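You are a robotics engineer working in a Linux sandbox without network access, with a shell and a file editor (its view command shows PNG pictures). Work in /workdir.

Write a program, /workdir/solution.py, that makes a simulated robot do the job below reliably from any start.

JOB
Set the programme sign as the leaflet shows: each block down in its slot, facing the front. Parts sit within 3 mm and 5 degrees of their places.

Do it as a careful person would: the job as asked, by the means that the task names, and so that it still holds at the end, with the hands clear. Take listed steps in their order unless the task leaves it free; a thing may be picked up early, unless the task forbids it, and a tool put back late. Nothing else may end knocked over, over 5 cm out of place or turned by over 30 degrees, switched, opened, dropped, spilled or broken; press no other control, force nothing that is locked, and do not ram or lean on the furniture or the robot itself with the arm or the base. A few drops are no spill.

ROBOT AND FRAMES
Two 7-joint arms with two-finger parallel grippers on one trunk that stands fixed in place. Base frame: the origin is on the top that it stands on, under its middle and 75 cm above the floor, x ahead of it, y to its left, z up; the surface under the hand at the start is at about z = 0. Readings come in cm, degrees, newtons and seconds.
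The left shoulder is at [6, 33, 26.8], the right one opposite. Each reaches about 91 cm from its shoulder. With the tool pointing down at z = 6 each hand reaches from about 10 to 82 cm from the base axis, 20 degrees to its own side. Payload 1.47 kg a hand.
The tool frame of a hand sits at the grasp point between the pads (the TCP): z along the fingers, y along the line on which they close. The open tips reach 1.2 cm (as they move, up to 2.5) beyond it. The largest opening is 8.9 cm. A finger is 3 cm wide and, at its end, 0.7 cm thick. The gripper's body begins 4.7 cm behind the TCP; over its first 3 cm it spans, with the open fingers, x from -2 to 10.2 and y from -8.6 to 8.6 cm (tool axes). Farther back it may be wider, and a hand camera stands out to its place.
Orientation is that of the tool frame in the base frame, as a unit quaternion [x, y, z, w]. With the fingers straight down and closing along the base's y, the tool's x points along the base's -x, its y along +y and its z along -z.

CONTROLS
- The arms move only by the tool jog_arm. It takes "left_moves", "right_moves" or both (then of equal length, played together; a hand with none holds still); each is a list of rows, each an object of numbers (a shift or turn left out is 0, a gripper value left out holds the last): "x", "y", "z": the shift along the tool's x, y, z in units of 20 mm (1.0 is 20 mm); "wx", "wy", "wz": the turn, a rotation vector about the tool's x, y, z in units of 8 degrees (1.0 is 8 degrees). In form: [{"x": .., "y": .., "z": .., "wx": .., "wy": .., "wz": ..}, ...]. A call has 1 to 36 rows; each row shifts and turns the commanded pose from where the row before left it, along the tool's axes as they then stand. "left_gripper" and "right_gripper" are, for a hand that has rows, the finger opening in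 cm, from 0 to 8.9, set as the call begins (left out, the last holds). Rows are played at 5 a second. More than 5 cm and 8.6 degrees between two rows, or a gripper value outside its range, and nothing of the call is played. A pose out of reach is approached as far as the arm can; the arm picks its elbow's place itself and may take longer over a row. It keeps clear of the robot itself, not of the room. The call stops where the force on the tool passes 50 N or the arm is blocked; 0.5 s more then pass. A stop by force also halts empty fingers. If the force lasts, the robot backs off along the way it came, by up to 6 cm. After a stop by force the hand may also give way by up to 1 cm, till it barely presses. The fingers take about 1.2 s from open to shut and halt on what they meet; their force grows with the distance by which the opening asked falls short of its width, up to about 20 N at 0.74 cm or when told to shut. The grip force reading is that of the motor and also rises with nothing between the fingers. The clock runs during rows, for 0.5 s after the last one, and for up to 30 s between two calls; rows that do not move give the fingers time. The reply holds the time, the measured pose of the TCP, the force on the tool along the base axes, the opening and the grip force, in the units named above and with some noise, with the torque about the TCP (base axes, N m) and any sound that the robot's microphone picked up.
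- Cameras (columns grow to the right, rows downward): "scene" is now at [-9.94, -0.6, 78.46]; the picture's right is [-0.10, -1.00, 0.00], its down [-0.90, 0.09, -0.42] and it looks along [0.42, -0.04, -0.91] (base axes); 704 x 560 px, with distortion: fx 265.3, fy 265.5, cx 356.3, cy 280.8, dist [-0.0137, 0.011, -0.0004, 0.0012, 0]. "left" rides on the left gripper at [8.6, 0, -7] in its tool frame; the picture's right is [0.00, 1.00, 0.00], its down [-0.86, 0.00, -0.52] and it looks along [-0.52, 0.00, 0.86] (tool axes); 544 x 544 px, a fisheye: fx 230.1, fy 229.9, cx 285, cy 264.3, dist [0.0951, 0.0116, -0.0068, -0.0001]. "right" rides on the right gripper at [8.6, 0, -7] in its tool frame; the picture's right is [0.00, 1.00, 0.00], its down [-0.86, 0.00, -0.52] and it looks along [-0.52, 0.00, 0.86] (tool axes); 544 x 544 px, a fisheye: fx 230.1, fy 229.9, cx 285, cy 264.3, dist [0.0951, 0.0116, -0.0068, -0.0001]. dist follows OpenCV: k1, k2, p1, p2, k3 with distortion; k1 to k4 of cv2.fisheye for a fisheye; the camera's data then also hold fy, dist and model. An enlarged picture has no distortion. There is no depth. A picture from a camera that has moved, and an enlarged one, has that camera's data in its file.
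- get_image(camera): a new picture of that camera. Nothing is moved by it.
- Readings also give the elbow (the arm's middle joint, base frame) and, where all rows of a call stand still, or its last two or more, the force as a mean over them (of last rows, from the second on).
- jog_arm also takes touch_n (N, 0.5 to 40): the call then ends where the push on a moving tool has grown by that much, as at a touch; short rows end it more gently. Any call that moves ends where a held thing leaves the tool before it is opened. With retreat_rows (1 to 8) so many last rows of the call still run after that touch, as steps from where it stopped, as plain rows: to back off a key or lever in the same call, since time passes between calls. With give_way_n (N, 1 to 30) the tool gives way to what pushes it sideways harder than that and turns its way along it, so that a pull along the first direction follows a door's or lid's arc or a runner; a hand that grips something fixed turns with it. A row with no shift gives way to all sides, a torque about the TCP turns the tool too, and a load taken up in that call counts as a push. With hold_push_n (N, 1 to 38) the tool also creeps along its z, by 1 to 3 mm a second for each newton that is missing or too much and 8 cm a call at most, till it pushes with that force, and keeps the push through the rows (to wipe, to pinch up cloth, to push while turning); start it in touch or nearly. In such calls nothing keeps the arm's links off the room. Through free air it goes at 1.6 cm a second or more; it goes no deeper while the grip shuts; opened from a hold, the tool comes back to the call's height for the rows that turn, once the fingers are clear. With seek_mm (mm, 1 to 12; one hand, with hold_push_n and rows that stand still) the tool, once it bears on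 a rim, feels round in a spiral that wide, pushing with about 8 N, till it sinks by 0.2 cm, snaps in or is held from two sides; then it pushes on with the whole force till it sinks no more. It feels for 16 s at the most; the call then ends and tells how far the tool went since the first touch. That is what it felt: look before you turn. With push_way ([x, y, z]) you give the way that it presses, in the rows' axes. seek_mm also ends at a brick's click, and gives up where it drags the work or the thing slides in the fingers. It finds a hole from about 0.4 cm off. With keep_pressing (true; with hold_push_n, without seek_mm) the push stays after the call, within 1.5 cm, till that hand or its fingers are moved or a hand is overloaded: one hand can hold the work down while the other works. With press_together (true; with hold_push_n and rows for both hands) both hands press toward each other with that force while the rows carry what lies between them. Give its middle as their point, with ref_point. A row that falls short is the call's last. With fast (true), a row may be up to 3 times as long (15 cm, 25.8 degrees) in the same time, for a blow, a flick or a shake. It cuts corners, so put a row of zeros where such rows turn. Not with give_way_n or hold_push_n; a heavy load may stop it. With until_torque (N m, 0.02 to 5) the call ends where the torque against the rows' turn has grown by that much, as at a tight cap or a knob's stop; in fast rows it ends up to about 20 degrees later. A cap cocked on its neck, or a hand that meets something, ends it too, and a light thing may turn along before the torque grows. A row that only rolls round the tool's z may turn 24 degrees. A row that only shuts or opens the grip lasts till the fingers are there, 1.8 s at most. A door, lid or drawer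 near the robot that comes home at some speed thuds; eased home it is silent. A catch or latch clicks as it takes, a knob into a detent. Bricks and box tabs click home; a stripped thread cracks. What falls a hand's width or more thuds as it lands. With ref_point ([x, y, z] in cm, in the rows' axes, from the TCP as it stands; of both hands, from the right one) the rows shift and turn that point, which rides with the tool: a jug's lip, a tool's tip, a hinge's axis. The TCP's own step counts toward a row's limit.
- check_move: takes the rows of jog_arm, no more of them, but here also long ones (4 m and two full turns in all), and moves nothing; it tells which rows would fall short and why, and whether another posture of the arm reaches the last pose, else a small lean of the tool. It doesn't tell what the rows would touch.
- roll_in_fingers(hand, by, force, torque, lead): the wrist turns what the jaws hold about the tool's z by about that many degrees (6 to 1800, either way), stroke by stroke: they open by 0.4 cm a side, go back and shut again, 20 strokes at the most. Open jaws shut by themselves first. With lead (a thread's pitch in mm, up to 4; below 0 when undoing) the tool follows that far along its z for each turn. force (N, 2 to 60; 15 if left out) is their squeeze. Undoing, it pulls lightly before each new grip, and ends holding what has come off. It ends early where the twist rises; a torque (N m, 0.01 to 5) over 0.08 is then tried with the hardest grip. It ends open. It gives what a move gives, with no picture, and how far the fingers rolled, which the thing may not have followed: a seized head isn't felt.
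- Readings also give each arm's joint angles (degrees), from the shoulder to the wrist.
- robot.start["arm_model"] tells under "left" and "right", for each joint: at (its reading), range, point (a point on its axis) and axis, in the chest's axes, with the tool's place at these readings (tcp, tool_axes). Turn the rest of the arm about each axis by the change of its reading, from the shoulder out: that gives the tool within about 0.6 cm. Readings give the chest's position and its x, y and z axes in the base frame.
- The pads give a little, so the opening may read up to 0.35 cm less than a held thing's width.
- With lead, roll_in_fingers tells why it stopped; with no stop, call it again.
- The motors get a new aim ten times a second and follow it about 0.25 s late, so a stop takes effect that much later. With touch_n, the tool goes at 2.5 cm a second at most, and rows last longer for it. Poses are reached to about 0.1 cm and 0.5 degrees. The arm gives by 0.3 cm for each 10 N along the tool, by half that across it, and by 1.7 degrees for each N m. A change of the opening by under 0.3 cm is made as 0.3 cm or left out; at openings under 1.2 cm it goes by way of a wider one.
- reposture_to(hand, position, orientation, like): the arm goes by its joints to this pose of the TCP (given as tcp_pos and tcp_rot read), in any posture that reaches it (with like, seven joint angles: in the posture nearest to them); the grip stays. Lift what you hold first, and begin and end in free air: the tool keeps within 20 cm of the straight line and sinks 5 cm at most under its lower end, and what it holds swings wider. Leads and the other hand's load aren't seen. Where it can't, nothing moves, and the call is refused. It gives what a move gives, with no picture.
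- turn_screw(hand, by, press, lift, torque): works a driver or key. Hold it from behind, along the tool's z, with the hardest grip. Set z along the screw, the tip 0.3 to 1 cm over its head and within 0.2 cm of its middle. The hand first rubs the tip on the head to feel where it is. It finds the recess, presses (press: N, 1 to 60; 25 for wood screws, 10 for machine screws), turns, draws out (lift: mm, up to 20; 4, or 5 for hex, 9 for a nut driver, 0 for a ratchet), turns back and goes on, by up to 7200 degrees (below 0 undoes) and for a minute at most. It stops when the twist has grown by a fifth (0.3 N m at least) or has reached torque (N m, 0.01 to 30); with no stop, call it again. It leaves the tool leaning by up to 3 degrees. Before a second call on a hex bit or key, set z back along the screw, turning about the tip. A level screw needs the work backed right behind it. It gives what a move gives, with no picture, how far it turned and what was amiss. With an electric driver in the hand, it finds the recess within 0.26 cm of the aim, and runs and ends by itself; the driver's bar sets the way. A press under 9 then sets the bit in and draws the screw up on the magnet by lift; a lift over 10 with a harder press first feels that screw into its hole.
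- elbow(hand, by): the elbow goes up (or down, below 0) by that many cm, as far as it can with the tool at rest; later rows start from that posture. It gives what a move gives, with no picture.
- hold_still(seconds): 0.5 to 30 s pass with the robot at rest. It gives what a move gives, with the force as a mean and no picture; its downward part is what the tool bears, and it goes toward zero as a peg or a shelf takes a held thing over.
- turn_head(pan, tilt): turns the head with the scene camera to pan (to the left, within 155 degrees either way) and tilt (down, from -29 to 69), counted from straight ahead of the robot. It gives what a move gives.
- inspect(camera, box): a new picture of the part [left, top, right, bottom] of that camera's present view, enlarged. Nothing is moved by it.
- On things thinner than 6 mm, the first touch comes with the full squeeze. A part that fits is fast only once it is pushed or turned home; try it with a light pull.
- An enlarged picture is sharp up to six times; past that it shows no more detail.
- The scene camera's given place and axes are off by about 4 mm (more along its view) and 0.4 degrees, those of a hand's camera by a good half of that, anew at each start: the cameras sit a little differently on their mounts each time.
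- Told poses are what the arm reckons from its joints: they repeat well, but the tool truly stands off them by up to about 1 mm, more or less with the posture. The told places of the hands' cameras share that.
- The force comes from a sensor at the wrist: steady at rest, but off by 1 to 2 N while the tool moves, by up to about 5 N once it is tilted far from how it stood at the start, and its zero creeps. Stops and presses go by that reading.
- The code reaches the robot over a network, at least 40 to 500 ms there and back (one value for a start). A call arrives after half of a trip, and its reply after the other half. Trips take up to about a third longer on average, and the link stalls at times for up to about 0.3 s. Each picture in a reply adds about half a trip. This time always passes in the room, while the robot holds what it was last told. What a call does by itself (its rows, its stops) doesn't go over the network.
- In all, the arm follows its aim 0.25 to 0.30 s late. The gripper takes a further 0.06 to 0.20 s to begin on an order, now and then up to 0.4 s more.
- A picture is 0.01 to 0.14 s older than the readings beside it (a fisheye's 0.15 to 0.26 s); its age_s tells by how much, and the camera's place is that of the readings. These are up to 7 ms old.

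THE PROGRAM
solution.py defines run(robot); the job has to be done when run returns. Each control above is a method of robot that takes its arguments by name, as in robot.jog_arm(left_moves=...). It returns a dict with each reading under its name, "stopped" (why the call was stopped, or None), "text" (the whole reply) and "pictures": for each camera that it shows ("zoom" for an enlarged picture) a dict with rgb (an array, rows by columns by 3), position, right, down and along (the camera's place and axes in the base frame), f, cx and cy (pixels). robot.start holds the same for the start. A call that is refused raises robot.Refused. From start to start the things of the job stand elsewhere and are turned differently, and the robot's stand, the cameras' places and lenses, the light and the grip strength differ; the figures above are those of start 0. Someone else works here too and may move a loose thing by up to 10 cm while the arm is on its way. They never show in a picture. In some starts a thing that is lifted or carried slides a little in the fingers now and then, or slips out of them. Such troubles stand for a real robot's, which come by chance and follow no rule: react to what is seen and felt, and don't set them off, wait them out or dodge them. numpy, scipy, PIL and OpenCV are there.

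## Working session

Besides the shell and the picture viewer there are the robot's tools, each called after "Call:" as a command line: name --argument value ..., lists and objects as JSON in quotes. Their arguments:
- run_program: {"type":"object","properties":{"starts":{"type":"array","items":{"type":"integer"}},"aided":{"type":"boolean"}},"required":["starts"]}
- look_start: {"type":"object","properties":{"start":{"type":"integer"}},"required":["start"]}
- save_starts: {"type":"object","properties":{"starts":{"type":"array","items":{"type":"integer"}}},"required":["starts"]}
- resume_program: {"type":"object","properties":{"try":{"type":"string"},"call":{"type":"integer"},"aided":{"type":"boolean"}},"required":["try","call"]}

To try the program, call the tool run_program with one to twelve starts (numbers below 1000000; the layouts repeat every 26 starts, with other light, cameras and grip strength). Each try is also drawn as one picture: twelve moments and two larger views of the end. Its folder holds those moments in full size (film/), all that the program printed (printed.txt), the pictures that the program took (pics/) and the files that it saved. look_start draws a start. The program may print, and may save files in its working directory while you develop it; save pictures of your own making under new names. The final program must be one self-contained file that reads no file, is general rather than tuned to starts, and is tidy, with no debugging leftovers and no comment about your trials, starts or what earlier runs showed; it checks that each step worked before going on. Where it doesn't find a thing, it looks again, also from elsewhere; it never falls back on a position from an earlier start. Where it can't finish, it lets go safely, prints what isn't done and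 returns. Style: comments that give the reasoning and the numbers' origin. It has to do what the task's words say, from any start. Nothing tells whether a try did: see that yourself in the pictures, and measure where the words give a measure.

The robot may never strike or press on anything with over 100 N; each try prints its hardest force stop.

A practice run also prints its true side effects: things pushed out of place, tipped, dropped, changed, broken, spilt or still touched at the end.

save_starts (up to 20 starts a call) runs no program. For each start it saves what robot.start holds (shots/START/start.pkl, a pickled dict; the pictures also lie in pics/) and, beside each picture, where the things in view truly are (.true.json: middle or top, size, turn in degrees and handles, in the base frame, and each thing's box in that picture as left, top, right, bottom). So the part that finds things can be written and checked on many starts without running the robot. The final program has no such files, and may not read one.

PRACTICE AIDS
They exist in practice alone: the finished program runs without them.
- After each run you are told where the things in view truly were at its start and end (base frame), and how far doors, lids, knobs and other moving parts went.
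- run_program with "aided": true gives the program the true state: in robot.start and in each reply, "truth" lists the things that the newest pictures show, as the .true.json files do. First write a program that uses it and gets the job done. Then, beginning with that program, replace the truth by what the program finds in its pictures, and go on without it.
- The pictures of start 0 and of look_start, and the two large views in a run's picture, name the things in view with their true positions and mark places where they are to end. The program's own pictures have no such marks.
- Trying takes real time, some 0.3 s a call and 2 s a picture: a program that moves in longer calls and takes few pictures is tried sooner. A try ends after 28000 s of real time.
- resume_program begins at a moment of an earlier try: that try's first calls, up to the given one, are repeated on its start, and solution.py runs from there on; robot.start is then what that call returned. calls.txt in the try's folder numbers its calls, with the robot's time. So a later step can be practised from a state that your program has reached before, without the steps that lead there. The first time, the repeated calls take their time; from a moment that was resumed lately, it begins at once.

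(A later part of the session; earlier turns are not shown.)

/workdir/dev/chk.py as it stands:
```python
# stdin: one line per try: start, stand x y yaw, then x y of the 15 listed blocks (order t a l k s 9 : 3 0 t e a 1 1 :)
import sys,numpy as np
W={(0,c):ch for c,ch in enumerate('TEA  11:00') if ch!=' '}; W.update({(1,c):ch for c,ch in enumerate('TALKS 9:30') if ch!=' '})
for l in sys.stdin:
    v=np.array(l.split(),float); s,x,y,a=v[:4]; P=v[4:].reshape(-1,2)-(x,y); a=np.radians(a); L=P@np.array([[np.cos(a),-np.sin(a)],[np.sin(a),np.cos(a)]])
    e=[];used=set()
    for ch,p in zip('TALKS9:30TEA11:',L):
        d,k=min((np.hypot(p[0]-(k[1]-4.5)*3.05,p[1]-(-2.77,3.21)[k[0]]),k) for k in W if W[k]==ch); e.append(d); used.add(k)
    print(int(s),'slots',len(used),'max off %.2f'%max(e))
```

Call:
run_program --starts '[5200,5227,5254,5281,5308,5335,5362,5389,5416,5443]' --aided false

```text
start 5200: the program ran to its end; ended at 788 s after 465 calls; force stops 0; side effects: none; picture: runs/039_start5200/film.png
truly, at the start (base frame, cm): stepped sign stand middle [25.0, -6.1, 3.4], turned 142.0 degrees; letter t block middle [23.0, 17.8, 3.2], turned -81.0 degrees; letter a block middle [23.2, -35.9, 3.2], turned -90.0 degrees; letter l block middle [28.1, 33.3, 3.2], turned -81.0 degrees; letter k block middle [21.2, 29.2, 3.2], turned -81.0 degrees; letter s block middle [36.9, 25.8, 3.2], turned -81.0 degrees; number nine block middle [30.7, -44.6, 3.2], turned -90.0 degrees; colon block middle [23.2, -41.7, 3.2], turned -90.0 degrees; number three block middle [30.8, -27.2, 3.2], turned -90.0 degrees; number zero block middle [38.2, -36.0, 3.2], turned -90.0 degrees; letter t block middle [37.8, 20.1, 3.2], turned -81.0 degrees; letter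 e block middle [29.0, 27.5, 3.2], turned -81.0 degrees; letter a block middle [23.3, -30.1, 3.2], turned -90.0 degrees; number one block middle [38.3, -30.2, 3.2], turned -90.0 degrees; number one block middle [38.2, -41.8, 3.2], turned -90.0 degrees; colon block middle [30.9, 16.1, 3.2], turned -81.0 degrees
truly, at the end (base frame, cm): stepped sign stand middle [25.0, -6.1, 3.4], turned 142.0 degrees; letter t block middle [33.9, -17.1, 7.9], turned 142.0 degrees; letter a block middle [31.5, -15.2, 7.9], turned 142.0 degrees; letter l block middle [29.0, -13.3, 7.9], turned 142.0 degrees; letter k block middle [26.7, -11.5, 7.9], turned 142.0 degrees; letter s block middle [24.3, -9.5, 7.9], turned 142.0 degrees; number nine block middle [19.4, -5.8, 7.9], turned 142.0 degrees; colon block middle [17.0, -3.9, 7.9], turned 142.0 degrees; number three block middle [14.6, -2.0, 7.9], turned 142.0 degrees; number zero block middle [12.2, -0.2, 7.9], turned 142.0 degrees; letter t block middle [37.6, -12.4, 3.9], turned 142.0 degrees; letter e block middle [35.1, -10.5, 3.9], turned 141.0 degrees; letter a block middle [32.8, -8.7, 3.9], turned 142.0 degrees; number one block middle [25.6, -3.0, 3.9], turned 142.0 degrees; number one block middle [23.2, -1.1, 3.9], turned 142.0 degrees; colon block middle [20.8, 0.8, 3.9], turned 142.0 degrees
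The sign is set.

start 5227: the program ran to its end; ended at 795 s after 472 calls; force stops 0; side effects: none; picture: runs/039_start5227/film.png
truly, at the start (base frame, cm): stepped sign stand middle [23.5, 0.6, 3.4], turned -99.0 degrees; letter t block middle [20.9, 25.1, 3.2], turned -90.0 degrees; letter a block middle [20.2, -30.2, 3.2], turned -88.0 degrees; letter l block middle [28.3, 39.6, 3.2], turned -90.0 degrees; letter k block middle [20.9, 36.7, 3.2], turned -90.0 degrees; letter s block middle [35.9, 31.0, 3.2], turned -90.0 degrees; number nine block middle [28.0, -38.7, 3.2], turned -88.0 degrees; colon block middle [20.4, -36.0, 3.2], turned -88.0 degrees; number three block middle [27.4, -21.3, 3.2], turned -88.0 degrees; number zero block middle [35.2, -29.7, 3.2], turned -88.0 degrees; letter t block middle [35.9, 25.2, 3.2], turned -90.0 degrees; letter e block middle [28.4, 33.8, 3.2], turned -90.0 degrees; letter a block middle [20.0, -24.4, 3.2], turned -88.0 degrees; number one block middle [35.0, -23.9, 3.2], turned -88.0 degrees; number one block middle [35.4, -35.5, 3.2], turned -88.0 degrees; colon block middle [28.4, 22.2, 3.2], turned -90.0 degrees
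truly, at the end (base frame, cm): stepped sign stand middle [23.4, 0.7, 3.4], turned -100.0 degrees; letter t block middle [23.1, 14.7, 3.9], turned -100.0 degrees; letter a block middle [28.4, 10.6, 7.9], turned -100.0 degrees; letter l block middle [27.9, 7.6, 7.9], turned -100.0 degrees; letter k block middle [27.4, 4.6, 7.9], turned -100.0 degrees; letter s block middle [26.8, 1.6, 7.9], turned -100.0 degrees; number nine block middle [25.8, -4.4, 7.9], turned -100.0 degrees; colon block middle [19.3, -6.4, 3.9], turned -100.0 degrees; number three block middle [24.7, -10.4, 7.9], turned -100.0 degrees; number zero block middle [18.3, -12.4, 3.9], turned -100.0 degrees; letter t block middle [28.9, 13.6, 7.9], turned -100.0 degrees; letter e block middle [22.5, 11.7, 3.9], turned -100.0 degrees; letter a block middle [22.0, 8.7, 3.9], turned -100.0 degrees; number one block middle [20.4, -0.3, 3.9], turned -100.0 degrees; number one block middle [19.8, -3.3, 3.9], turned -100.0 degrees; colon block middle [25.2, -7.4, 7.9], turned -100.0 degrees
The sign is set.

start 5254: the program ran to its end; ended at 879 s after 479 calls; force stops 0; side effects: none; picture: runs/039_start5254/film.png
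truly, at the start (base frame, cm): stepped sign stand middle [26.5, 0.9, 3.4], turned -93.0 degrees; letter t block middle [22.0, 25.4, 3.2], turned -90.0 degrees; letter a block middle [22.3, -30.2, 3.2], turned -91.0 degrees; letter l block middle [29.5, 39.9, 3.2], turned -90.0 degrees; letter k block middle [22.0, 37.0, 3.2], turned -90.0 degrees; letter s block middle [37.0, 31.2, 3.2], turned -90.0 degrees; number nine block middle [29.6, -39.1, 3.2], turned -91.0 degrees; colon block middle [22.1, -36.0, 3.2], turned -91.0 degrees; number three block middle [30.0, -21.7, 3.2], turned -91.0 degrees; number zero block middle [37.3, -30.6, 3.2], turned -91.0 degrees; letter t block middle [37.0, 25.4, 3.2], turned -90.0 degrees; letter e block middle [29.5, 34.1, 3.2], turned -90.0 degrees; letter a block middle [22.4, -24.4, 3.2], turned -91.0 degrees; number one block middle [37.4, -24.8, 3.2], turned -91.0 degrees; number one block middle [37.1, -36.3, 3.2], turned -91.0 degrees; colon block middle [29.5, 22.5, 3.2], turned -90.0 degrees
truly, at the end (base frame, cm): stepped sign stand middle [26.5, 0.9, 3.4], turned -93.0 degrees; letter t block middle [24.3, 14.8, 3.9], turned -93.0 degrees; letter a block middle [30.2, 11.4, 7.9], turned -93.0 degrees; letter l block middle [30.0, 8.3, 7.9], turned -93.0 degrees; letter k block middle [29.9, 5.3, 7.9], turned -92.0 degrees; letter s block middle [29.8, 2.3, 7.9], turned -93.0 degrees; number nine block middle [29.4, -3.8, 7.9], turned -93.0 degrees; colon block middle [23.3, -6.6, 3.9], turned -93.0 degrees; number three block middle [29.1, -9.9, 7.9], turned -93.0 degrees; number zero block middle [23.0, -12.6, 3.9], turned -93.0 degrees; letter t block middle [30.4, 14.4, 7.9], turned -93.0 degrees;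 letter e block middle [24.2, 11.7, 3.9], turned -93.0 degrees; letter a block middle [24.1, 8.6, 3.9], turned -93.0 degrees; number one block middle [23.6, -0.5, 3.9], turned -93.0 degrees; number one block middle [23.5, -3.5, 3.9], turned -93.0 degrees; colon block middle [29.3, -6.9, 7.9], turned -93.0 degrees
The sign is set.

start 5281: the program ran to its end; ended at 775 s after 504 calls; force stops 0; side effects: none; picture: runs/039_start5281/film.png
truly, at the start (base frame, cm): stepped sign stand middle [29.4, -9.9, 3.4], turned -84.0 degrees; letter t block middle [23.3, 14.6, 3.2], turned -90.0 degrees; letter a block middle [20.5, -41.1, 3.2], turned -90.0 degrees; letter l block middle [30.8, 29.1, 3.2], turned -90.0 degrees; letter k block middle [23.3, 26.2, 3.2], turned -90.0 degrees; letter s block middle [38.3, 20.4, 3.2], turned -90.0 degrees; number nine block middle [28.0, -49.8, 3.2], turned -90.0 degrees; colon block middle [20.5, -46.9, 3.2], turned -90.0 degrees; number three block middle [28.0, -32.4, 3.2], turned -90.0 degrees; number zero block middle [35.5, -41.1, 3.2], turned -90.0 degrees; letter t block middle [38.3, 14.6, 3.2], turned -90.0 degrees; letter e block middle [30.8, 23.3, 3.2], turned -90.0 degrees; letter a block middle [20.5, -35.3, 3.2], turned -90.0 degrees; number one block middle [35.5, -35.3, 3.2], turned -90.0 degrees; number one block middle [35.5, -46.9, 3.2], turned -90.0 degrees; colon block middle [30.8, 11.7, 3.2], turned -90.0 degrees
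truly, at the end (base frame, cm): stepped sign stand middle [29.4, -9.9, 3.4], turned -84.0 degrees; letter t block middle [25.1, 3.5, 3.9], turned -84.0 degrees; letter a block middle [31.4, 1.1, 7.9], turned -84.0 degrees; letter l block middle [31.7, -1.9, 7.9], turned -84.0 degrees; letter k block middle [32.0, -4.9, 7.9], turned -84.0 degrees; letter s block middle [32.4, -8.0, 7.9], turned -84.0 degrees; number nine block middle [33.1, -14.1, 7.9], turned -84.0 degrees; colon block middle [33.4, -17.0, 7.9], turned -84.0 degrees; number three block middle [33.8, -20.1, 7.9], turned -84.0 degrees; number zero block middle [27.8, -20.7, 3.9], turned -84.0 degrees; letter t block middle [31.1, 4.1, 7.9], turned -84.0 degrees; letter e block middle [25.4, 0.4, 3.9], turned -84.0 degrees; letter a block middle [25.8, -2.5, 3.9], turned -84.0 degrees; number one block middle [26.8, -11.6, 3.9], turned -84.0 degrees; number one block middle [27.1, -14.7, 3.9], turned -84.0 degrees; colon block middle [27.4, -17.8, 3.9], turned -84.0 degrees
The sign is set.

start 5308: the program ran to its end; ended at 678 s after 487 calls; force stops 0; side effects: none; picture: runs/039_start5308/film.png
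truly, at the start (base frame, cm): stepped sign stand middle [24.6, -4.7, 3.4], turned -76.0 degrees; letter t block middle [21.8, 20.7, 3.2], turned -90.0 degrees; letter a block middle [22.0, -36.2, 3.2], turned -90.0 degrees; letter l block middle [29.3, 35.2, 3.2], turned -90.0 degrees; letter k block middle [21.8, 32.3, 3.2], turned -90.0 degrees; letter s block middle [36.8, 26.4, 3.2], turned -90.0 degrees; number nine block middle [27.6, -45.5, 3.2], turned -91.0 degrees; colon block middle [22.0, -42.0, 3.2], turned -90.0 degrees; number three block middle [29.5, -27.5, 3.2], turned -90.0 degrees; number zero block middle [37.0, -36.2, 3.2], turned -90.0 degrees; letter t block middle [36.8, 20.6, 3.2], turned -90.0 degrees; letter e block middle [29.3, 29.4, 3.2], turned -90.0 degrees; letter a block middle [22.0, -30.4, 3.2], turned -90.0 degrees; number one block middle [37.0, -30.4, 3.2], turned -90.0 degrees; number one block middle [37.0, -42.0, 3.2], turned -90.0 degrees; colon block middle [29.3, 17.8, 3.2], turned -90.0 degrees
truly, at the end (base frame, cm): stepped sign stand middle [24.6, -4.7, 3.4], turned -76.0 degrees; letter t block middle [18.5, 7.9, 3.9], turned -76.0 degrees; letter a block middle [25.1, 6.4, 7.9], turned -76.0 degrees; letter l block middle [25.8, 3.5, 7.9], turned -76.0 degrees; letter k block middle [26.6, 0.6, 7.9], turned -76.0 degrees; letter s block middle [27.4, -2.4, 7.9], turned -76.0 degrees; number nine block middle [28.9, -8.3, 7.9], turned -76.0 degrees; colon block middle [23.8, -12.8, 3.9], turned -76.0 degrees; number three block middle [30.4, -14.2, 7.9], turned -76.0 degrees; number zero block middle [25.3, -18.7, 3.9], turned -76.0 degrees; letter t block middle [24.3, 9.4, 7.9], turned -76.0 degrees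; letter e block middle [19.3, 5.0, 3.9], turned -76.0 degrees; letter a block middle [20.0, 2.0, 3.9], turned -75.0 degrees; number one block middle [22.3, -6.9, 3.9], turned -76.0 degrees; number one block middle [23.0, -9.8, 3.9], turned -76.0 degrees; colon block middle [29.6, -11.2, 7.9], turned -76.0 degrees
The sign is set.

start 5335: the program ran to its end; ended at 909 s after 507 calls; force stops 0; side effects: none; picture: runs/039_start5335/film.png
truly, at the start (base frame, cm): stepped sign stand middle [26.8, -4.2, 3.4], turned 54.0 degrees; letter t block middle [22.0, 20.4, 3.2], turned -90.0 degrees; letter a block middle [19.9, -34.3, 3.2], turned -95.0 degrees; letter l block middle [29.5, 34.9, 3.2], turned -90.0 degrees; letter k block middle [22.0, 32.0, 3.2], turned -90.0 degrees; letter s block middle [37.0, 26.2, 3.2], turned -90.0 degrees; number nine block middle [26.7, -43.6, 3.2], turned -95.0 degrees; colon block middle [19.4, -40.1, 3.2], turned -95.0 degrees; number three block middle [28.1, -26.2, 3.2], turned -95.0 degrees; number zero block middle [34.9, -35.5, 3.2], turned -95.0 degrees; letter t block middle [37.0, 20.4, 3.2], turned -90.0 degrees; letter e block middle [29.5, 29.1, 3.2], turned -90.0 degrees; letter a block middle [20.4, -28.5, 3.2], turned -95.0 degrees; number one block middle [35.3, -29.7, 3.2], turned -95.0 degrees; number one block middle [34.4, -41.3, 3.2], turned -95.0 degrees; colon block middle [29.5, 17.5, 3.2], turned -90.0 degrees
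truly, at the end (base frame, cm): stepped sign stand middle [26.8, -4.2, 3.4], turned 54.0 degrees; letter t block middle [20.9, -17.0, 3.9], turned 54.0 degrees; letter a block middle [17.8, -10.9, 7.9], turned 54.0 degrees; letter l block middle [19.7, -8.5, 7.9], turned 54.0 degrees; letter k block middle [21.5, -6.0, 7.9], turned 54.0 degrees; letter s block middle [23.3, -3.6, 7.9], turned 53.0 degrees; number nine block middle [26.9, 1.4, 7.9], turned 54.0 degrees; colon block middle [28.7, 3.9, 7.9], turned 54.0 degrees; number three block middle [30.5, 6.3, 7.9], turned 53.0 degrees; number zero block middle [37.1, 5.2, 3.9], turned 54.0 degrees; letter t block middle [16.0, -13.3, 7.9], turned 54.0 degrees; letter e block middle [22.7, -14.5, 3.9], turned 54.0 degrees; letter a block middle [24.6, -12.0, 3.9], turned 54.0 degrees; number one block middle [29.9, -4.6, 3.9], turned 53.0 degrees; number one block middle [31.7, -2.2, 3.9], turned 54.0 degrees; colon block middle [33.6, 0.3, 3.9], turned 54.0 degrees
Looking again: the block slipped out of the fingers
The sign is set.

start 5362: the program ran to its end; ended at 730 s after 484 calls; force stops 0; side effects: none; picture: runs/039_start5362/film.png
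truly, at the start (base frame, cm): stepped sign stand middle [24.2, -0.3, 3.4], turned 58.0 degrees; letter t block middle [20.0, 23.9, 3.2], turned -90.0 degrees; letter a block middle [19.3, -31.0, 3.2], turned -90.0 degrees; letter l block middle [27.4, 38.5, 3.2], turned -90.0 degrees; letter k block middle [19.9, 35.5, 3.2], turned -90.0 degrees; letter s block middle [35.0, 29.8, 3.2], turned -90.0 degrees; number nine block middle [26.8, -39.6, 3.2], turned -90.0 degrees; colon block middle [19.3, -36.8, 3.2], turned -90.0 degrees; number three block middle [26.7, -22.2, 3.2], turned -90.0 degrees; number zero block middle [34.3, -30.9, 3.2], turned -90.0 degrees; letter t block middle [35.0, 24.0, 3.2], turned -90.0 degrees; letter e block middle [27.4, 32.7, 3.2], turned -90.0 degrees; letter a block middle [19.2, -25.2, 3.2], turned -90.0 degrees; number one block middle [34.2, -25.1, 3.2], turned -90.0 degrees; number one block middle [34.3, -36.7, 3.2], turned -90.0 degrees; colon block middle [27.5, 21.1, 3.2], turned -90.0 degrees
truly, at the end (base frame, cm): stepped sign stand middle [24.0, -0.3, 3.4], turned 57.0 degrees; letter t block middle [19.0, -13.4, 3.9], turned 57.0 degrees; letter a block middle [15.5, -7.6, 7.9], turned 57.0 degrees; letter l block middle [17.3, -5.0, 7.9], turned 57.0 degrees; letter k block middle [18.9, -2.5, 7.9], turned 57.0 degrees; letter s block middle [20.5, 0.1, 7.9], turned 57.0 degrees; number nine block middle [23.8, 5.2, 7.9], turned 57.0 degrees; colon block middle [25.4, 7.8, 7.9], turned 57.0 degrees; number three block middle [27.1, 10.4, 7.9], turned 57.0 degrees; number zero block middle [33.8, 9.7, 3.9], turned 57.0 degrees; letter t block middle [13.9, -10.2, 7.9], turned 57.0 degrees; letter e block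 middle [20.7, -10.8, 3.9], turned 57.0 degrees; letter a block middle [22.3, -8.3, 3.9], turned 57.0 degrees; number one block middle [27.3, -0.5, 3.9], turned 57.0 degrees; number one block middle [28.9, 2.0, 3.9], turned 57.0 degrees; colon block middle [30.5, 4.6, 3.9], turned 57.0 degrees
The sign is set.

start 5389: the program ran to its end; ended at 878 s after 581 calls; force stops 0; side effects: none; picture: runs/039_start5389/film.png
truly, at the start (base frame, cm): stepped sign stand middle [20.9, 9.4, 3.4], turned -90.0 degrees; letter t block middle [17.8, 34.0, 3.2], turned -89.0 degrees; letter a block middle [16.0, -20.5, 3.2], turned -90.0 degrees; letter l block middle [25.1, 48.6, 3.2], turned -89.0 degrees; letter k block middle [17.6, 45.6, 3.2], turned -89.0 degrees; letter s block middle [32.7, 39.9, 3.2], turned -89.0 degrees; number nine block middle [23.5, -29.2, 3.2], turned -90.0 degrees; colon block middle [16.0, -26.3, 3.2], turned -90.0 degrees; number three block middle [23.4, -11.8, 3.2], turned -90.0 degrees; number zero block middle [31.0, -20.5, 3.2], turned -90.0 degrees; letter t block middle [32.8, 34.1, 3.2], turned -89.0 degrees; letter e block middle [25.2, 42.8, 3.2], turned -89.0 degrees; letter a block middle [16.0, -14.7, 3.2], turned -90.0 degrees; number one block middle [31.0, -14.7, 3.2], turned -90.0 degrees; number one block middle [31.0, -26.3, 3.2], turned -90.0 degrees; colon block middle [25.3, 31.2, 3.2], turned -89.0 degrees
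truly, at the end (base frame, cm): stepped sign stand middle [20.9, 9.4, 3.4], turned -90.0 degrees; letter t block middle [18.0, 23.1, 3.9], turned -90.0 degrees; letter a block middle [24.0, 20.1, 7.9], turned -90.0 degrees; letter l block middle [24.0, 17.0, 7.9], turned -90.0 degrees; letter k block middle [24.0, 14.0, 7.9], turned -90.0 degrees; letter s block middle [24.1, 10.9, 7.9], turned -90.0 degrees; number nine block middle [24.1, 4.9, 7.9], turned -90.0 degrees; colon block middle [18.2, 1.7, 3.9], turned -90.0 degrees; number three block middle [24.2, -1.2, 7.9], turned -90.0 degrees; number zero block middle [18.2, -4.4, 3.9], turned -90.0 degrees; letter t block middle [23.9, 23.1, 7.9], turned -90.0 degrees; letter e block middle [18.0, 20.1, 3.9], turned -89.0 degrees; letter a block middle [18.1, 17.0, 3.9], turned -90.0 degrees; number one block middle [18.1, 7.9, 3.9], turned -90.0 degrees; number one block middle [18.1, 4.8, 3.9], turned -89.0 degrees; colon block middle [24.2, 1.8, 7.9], turned -90.0 degrees
The sign is set.

start 5416: the program ran to its end; ended at 862 s after 495 calls; force stops 0; side effects: none; picture: runs/039_start5416/film.png
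truly, at the start (base frame, cm): stepped sign stand middle [26.1, 2.8, 3.4], turned -39.0 degrees; letter t block middle [22.0, 25.4, 3.2], turned -90.0 degrees; letter a block middle [19.2, -29.0, 3.2], turned -95.0 degrees; letter l block middle [29.5, 39.9, 3.2], turned -90.0 degrees; letter k block middle [22.0, 37.0, 3.2], turned -90.0 degrees; letter s block middle [37.0, 31.2, 3.2], turned -90.0 degrees; number nine block middle [25.9, -38.4, 3.2], turned -95.0 degrees; colon block middle [18.7, -34.8, 3.2], turned -95.0 degrees; number three block middle [27.5, -21.0, 3.2], turned -95.0 degrees; number zero block middle [34.2, -30.4, 3.2], turned -95.0 degrees; letter t block middle [37.0, 25.4, 3.2], turned -90.0 degrees; letter e block middle [29.5, 34.1, 3.2], turned -90.0 degrees; letter a block middle [19.7, -23.2, 3.2], turned -95.0 degrees; number one block middle [34.7, -24.6, 3.2], turned -95.0 degrees; number one block middle [33.6, -36.2, 3.2], turned -95.0 degrees; colon block middle [29.5, 22.5, 3.2], turned -90.0 degrees
truly, at the end (base frame, cm): stepped sign stand middle [26.1, 2.8, 3.4], turned -39.0 degrees; letter t block middle [13.7, 9.3, 3.9], turned -40.0 degrees; letter a block middle [19.9, 12.0, 7.9], turned -39.0 degrees; letter l block middle [22.2, 10.1, 7.9], turned -39.0 degrees; letter k block middle [24.5, 8.2, 7.9], turned -40.0 degrees; letter s block middle [27.0, 6.2, 7.9], turned -40.0 degrees; number nine block middle [31.6, 2.4, 7.9], turned -39.0 degrees; colon block middle [34.0, 0.4, 7.9], turned -39.0 degrees; number three block middle [36.4, -1.5, 7.9], turned -40.0 degrees; number zero block middle [32.6, -6.1, 3.9], turned -40.0 degrees; letter t block middle [17.5, 14.0, 7.9], turned -40.0 degrees; letter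 e block middle [16.1, 7.4, 3.9], turned -40.0 degrees; letter a block middle [18.4, 5.4, 3.9], turned -39.0 degrees; number one block middle [25.5, -0.3, 3.9], turned -40.0 degrees; number one block middle [27.8, -2.2, 3.9], turned -40.0 degrees; colon block middle [30.2, -4.2, 3.9], turned -40.0 degrees
The sign is set.

start 5443: the program ran to its end; ended at 1151 s after 671 calls; force stops 0; side effects: none; picture: runs/039_start5443/film.png
truly, at the start (base frame, cm): stepped sign stand middle [25.9, 0.5, 3.4], turned 108.0 degrees; letter t block middle [22.0, 25.4, 3.2], turned -90.0 degrees; letter a block middle [22.3, -30.2, 3.2], turned -92.0 degrees; letter l block middle [29.5, 39.9, 3.2], turned -90.0 degrees; letter k block middle [22.0, 37.0, 3.2], turned -90.0 degrees; letter s block middle [37.0, 31.2, 3.2], turned -90.0 degrees; number nine block middle [29.4, -39.2, 3.2], turned -92.0 degrees; colon block middle [22.0, -36.0, 3.2], turned -92.0 degrees; number three block middle [30.1, -21.8, 3.2], turned -92.0 degrees; number zero block middle [37.3, -30.8, 3.2], turned -92.0 degrees; letter t block middle [37.0, 25.4, 3.2], turned -90.0 degrees; letter e block middle [29.5, 34.1, 3.2], turned -90.0 degrees; letter a block middle [22.5, -24.4, 3.2], turned -92.0 degrees; number one block middle [37.5, -25.0, 3.2], turned -92.0 degrees; number one block middle [37.0, -36.6, 3.2], turned -92.0 degrees; colon block middle [29.5, 22.5, 3.2], turned -90.0 degrees
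truly, at the end (base frame, cm): stepped sign stand middle [25.8, 0.4, 3.4], turned 108.0 degrees; letter t block middle [27.1, -13.6, 7.9], turned 108.0 degrees; letter a block middle [26.2, -10.7, 7.9], turned 108.0 degrees; letter l block middle [25.2, -7.8, 7.9], turned 108.0 degrees; letter k block middle [24.2, -4.9, 7.9], turned 108.0 degrees; letter s block middle [23.3, -2.0, 7.9], turned 108.0 degrees; number nine block middle [21.4, 3.7, 7.9], turned 108.0 degrees; colon block middle [20.4, 6.6, 7.9], turned 108.0 degrees; number three block middle [19.5, 9.6, 7.9], turned 108.0 degrees; number zero block middle [24.1, 14.3, 3.9], turned 108.0 degrees; letter t block middle [32.8, -11.7, 3.9], turned 108.0 degrees; letter e block middle [31.8, -8.8, 3.9], turned 108.0 degrees; letter a block middle [30.9, -5.9, 3.9], turned 108.0 degrees; number one block middle [28.0, 2.8, 3.9], turned 108.0 degrees; number one block middle [27.0, 5.6, 3.9], turned 108.0 degrees; colon block middle [26.1, 8.5, 3.9], turned 109.0 degrees
Looking again: the block slipped out of the fingers
Looking again: the fingers did not close on the block
Looking again: the block did not come down as it was held
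The sign is set.
```

```bash
cd /workdir/dev; export OMP_NUM_THREADS=1; cmp ../solution.py ../runs/039.py && echo same; python3 chk.py <<'E'
5200 25.0 -6.1 142 33.9 -17.1 31.5 -15.2 29.0 -13.3 26.7 -11.5 24.3 -9.5 19.4 -5.8 17.0 -3.9 14.6 -2.0 12.2 -0.2 37.6 -12.4 35.1 -10.5 32.8 -8.7 25.6 -3.0 23.2 -1.1 20.8 0.8
5227 23.4 0.7 -100 23.1 14.7 28.4 10.6 27.9 7.6 27.4 4.6 26.8 1.6 25.8 -4.4 19.3 -6.4 24.7 -10.4 18.3 -12.4 28.9 13.6 22.5 11.7 22.0 8.7 20.4 -0.3 19.8 -3.3 25.2 -7.4
5254 26.5 0.9 -93 24.3 14.8 30.2 11.4 30.0 8.3 29.9 5.3 29.8 2.3 29.4 -3.8 23.3 -6.6 29.1 -9.9 23.0 -12.6 30.4 14.4 24.2 11.7 24.1 8.6 23.6 -0.5 23.5 -3.5 29.3 -6.9
5281 29.4 -9.9 -84 25.1 3.5 31.4 1.1 31.7 -1.9 32.0 -4.9 32.4 -8.0 33.1 -14.1 33.4 -17.0 33.8 -20.1 27.8 -20.7 31.1 4.1 25.4 0.4 25.8 -2.5 26.8 -11.6 27.1 -14.7 27.4 -17.8
5308 24.6 -4.7 -76 18.5 7.9 25.1 6.4 25.8 3.5 26.6 0.6 27.4 -2.4 28.9 -8.3 23.8 -12.8 30.4 -14.2 25.3 -18.7 24.3 9.4 19.3 5.0 20.0 2.0 22.3 -6.9 23.0 -9.8 29.6 -11.2
5335 26.8 -4.2 54 20.9 -17.0 17.8 -10.9 19.7 -8.5 21.5 -6.0 23.3 -3.6 26.9 1.4 28.7 3.9 30.5 6.3 37.1 5.2 16.0 -13.3 22.7 -14.5 24.6 -12.0 29.9 -4.6 31.7 -2.2 33.6 0.3
5362 24.0 -0.3 57 19.0 -13.4 15.5 -7.6 17.3 -5.0 18.9 -2.5 20.5 0.1 23.8 5.2 25.4 7.8 27.1 10.4 33.8 9.7 13.9 -10.2 20.7 -10.8 22.3 -8.3 27.3 -0.5 28.9 2.0 30.5 4.6
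5389 20.9 9.4 -90 18.0 23.1 24.0 20.1 24.0 17.0 24.0 14.0 24.1 10.9 24.1 4.9 18.2 1.7 24.2 -1.2 18.2 -4.4 23.9 23.1 18.0 20.1 18.1 17.0 18.1 7.9 18.1 4.8 24.2 1.8
5416 26.1 2.8 -39 13.7 9.3 19.9 12.0 22.2 10.1 24.5 8.2 27.0 6.2 31.6 2.4 34.0 0.4 36.4 -1.5 32.6 -6.1 17.5 14.0 16.1 7.4 18.4 5.4 25.5 -0.3 27.8 -2.2 30.2 -4.2
5443 25.8 0.4 108 27.1 -13.6 26.2 -10.7 25.2 -7.8 24.2 -4.9 23.3 -2.0 21.4 3.7 20.4 6.6 19.5 9.6 24.1 14.3 32.8 -11.7 31.8 -8.8 30.9 -5.9 28.0 2.8 27.0 5.6 26.1 8.5
E
cat ends.py; ls ../runs/039_start5200/pics | tail -12
```

```text
same
5200 slots 15 max off 0.12
5227 slots 15 max off 0.09
5254 slots 15 max off 0.16
5281 slots 15 max off 0.16
5308 slots 15 max off 0.13
5335 slots 15 max off 0.18
5362 slots 15 max off 0.19
5389 slots 15 max off 0.21
5416 slots 15 max off 0.12
5443 slots 15 max off 0.16
import sys,glob,cv2,numpy as np
ims=[]
for d in sorted(glob.glob(f'runs/{sys.argv[1]}_start*')):
    P=sorted(glob.glob(d+'/pics/*.png'),key=lambda p:int(p.split('/')[-1].split('_')[0]))
    i=max(k for k,p in enumerate(P) if 'scene' in p); im=cv2.resize(cv2.imread(P[i+1]),(520,414),interpolation=cv2.INTER_AREA)
    im=np.uint8(255*(im/255)**0.7); cv2.putText(im,d.split('start')[1],(5,22),0,.8,(0,0,255),2); ims.append(im)
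while len(ims)%3: ims.append(0*ims[0])
cv2.imwrite('dev/a.png',np.vstack([np.hstack(ims[i:i+3]) for i in range(0,len(ims),3)]))
509_scene.json
509_scene.png
510_zoom.json
510_zoom.png
511_zoom.json
511_zoom.png
512_zoom.json
512_zoom.png
513_zoom.json
513_zoom.png
514_zoom.json
514_zoom.png
```

```bash
cd /workdir; python3 dev/ends.py 039
```

```text
(no output)
```

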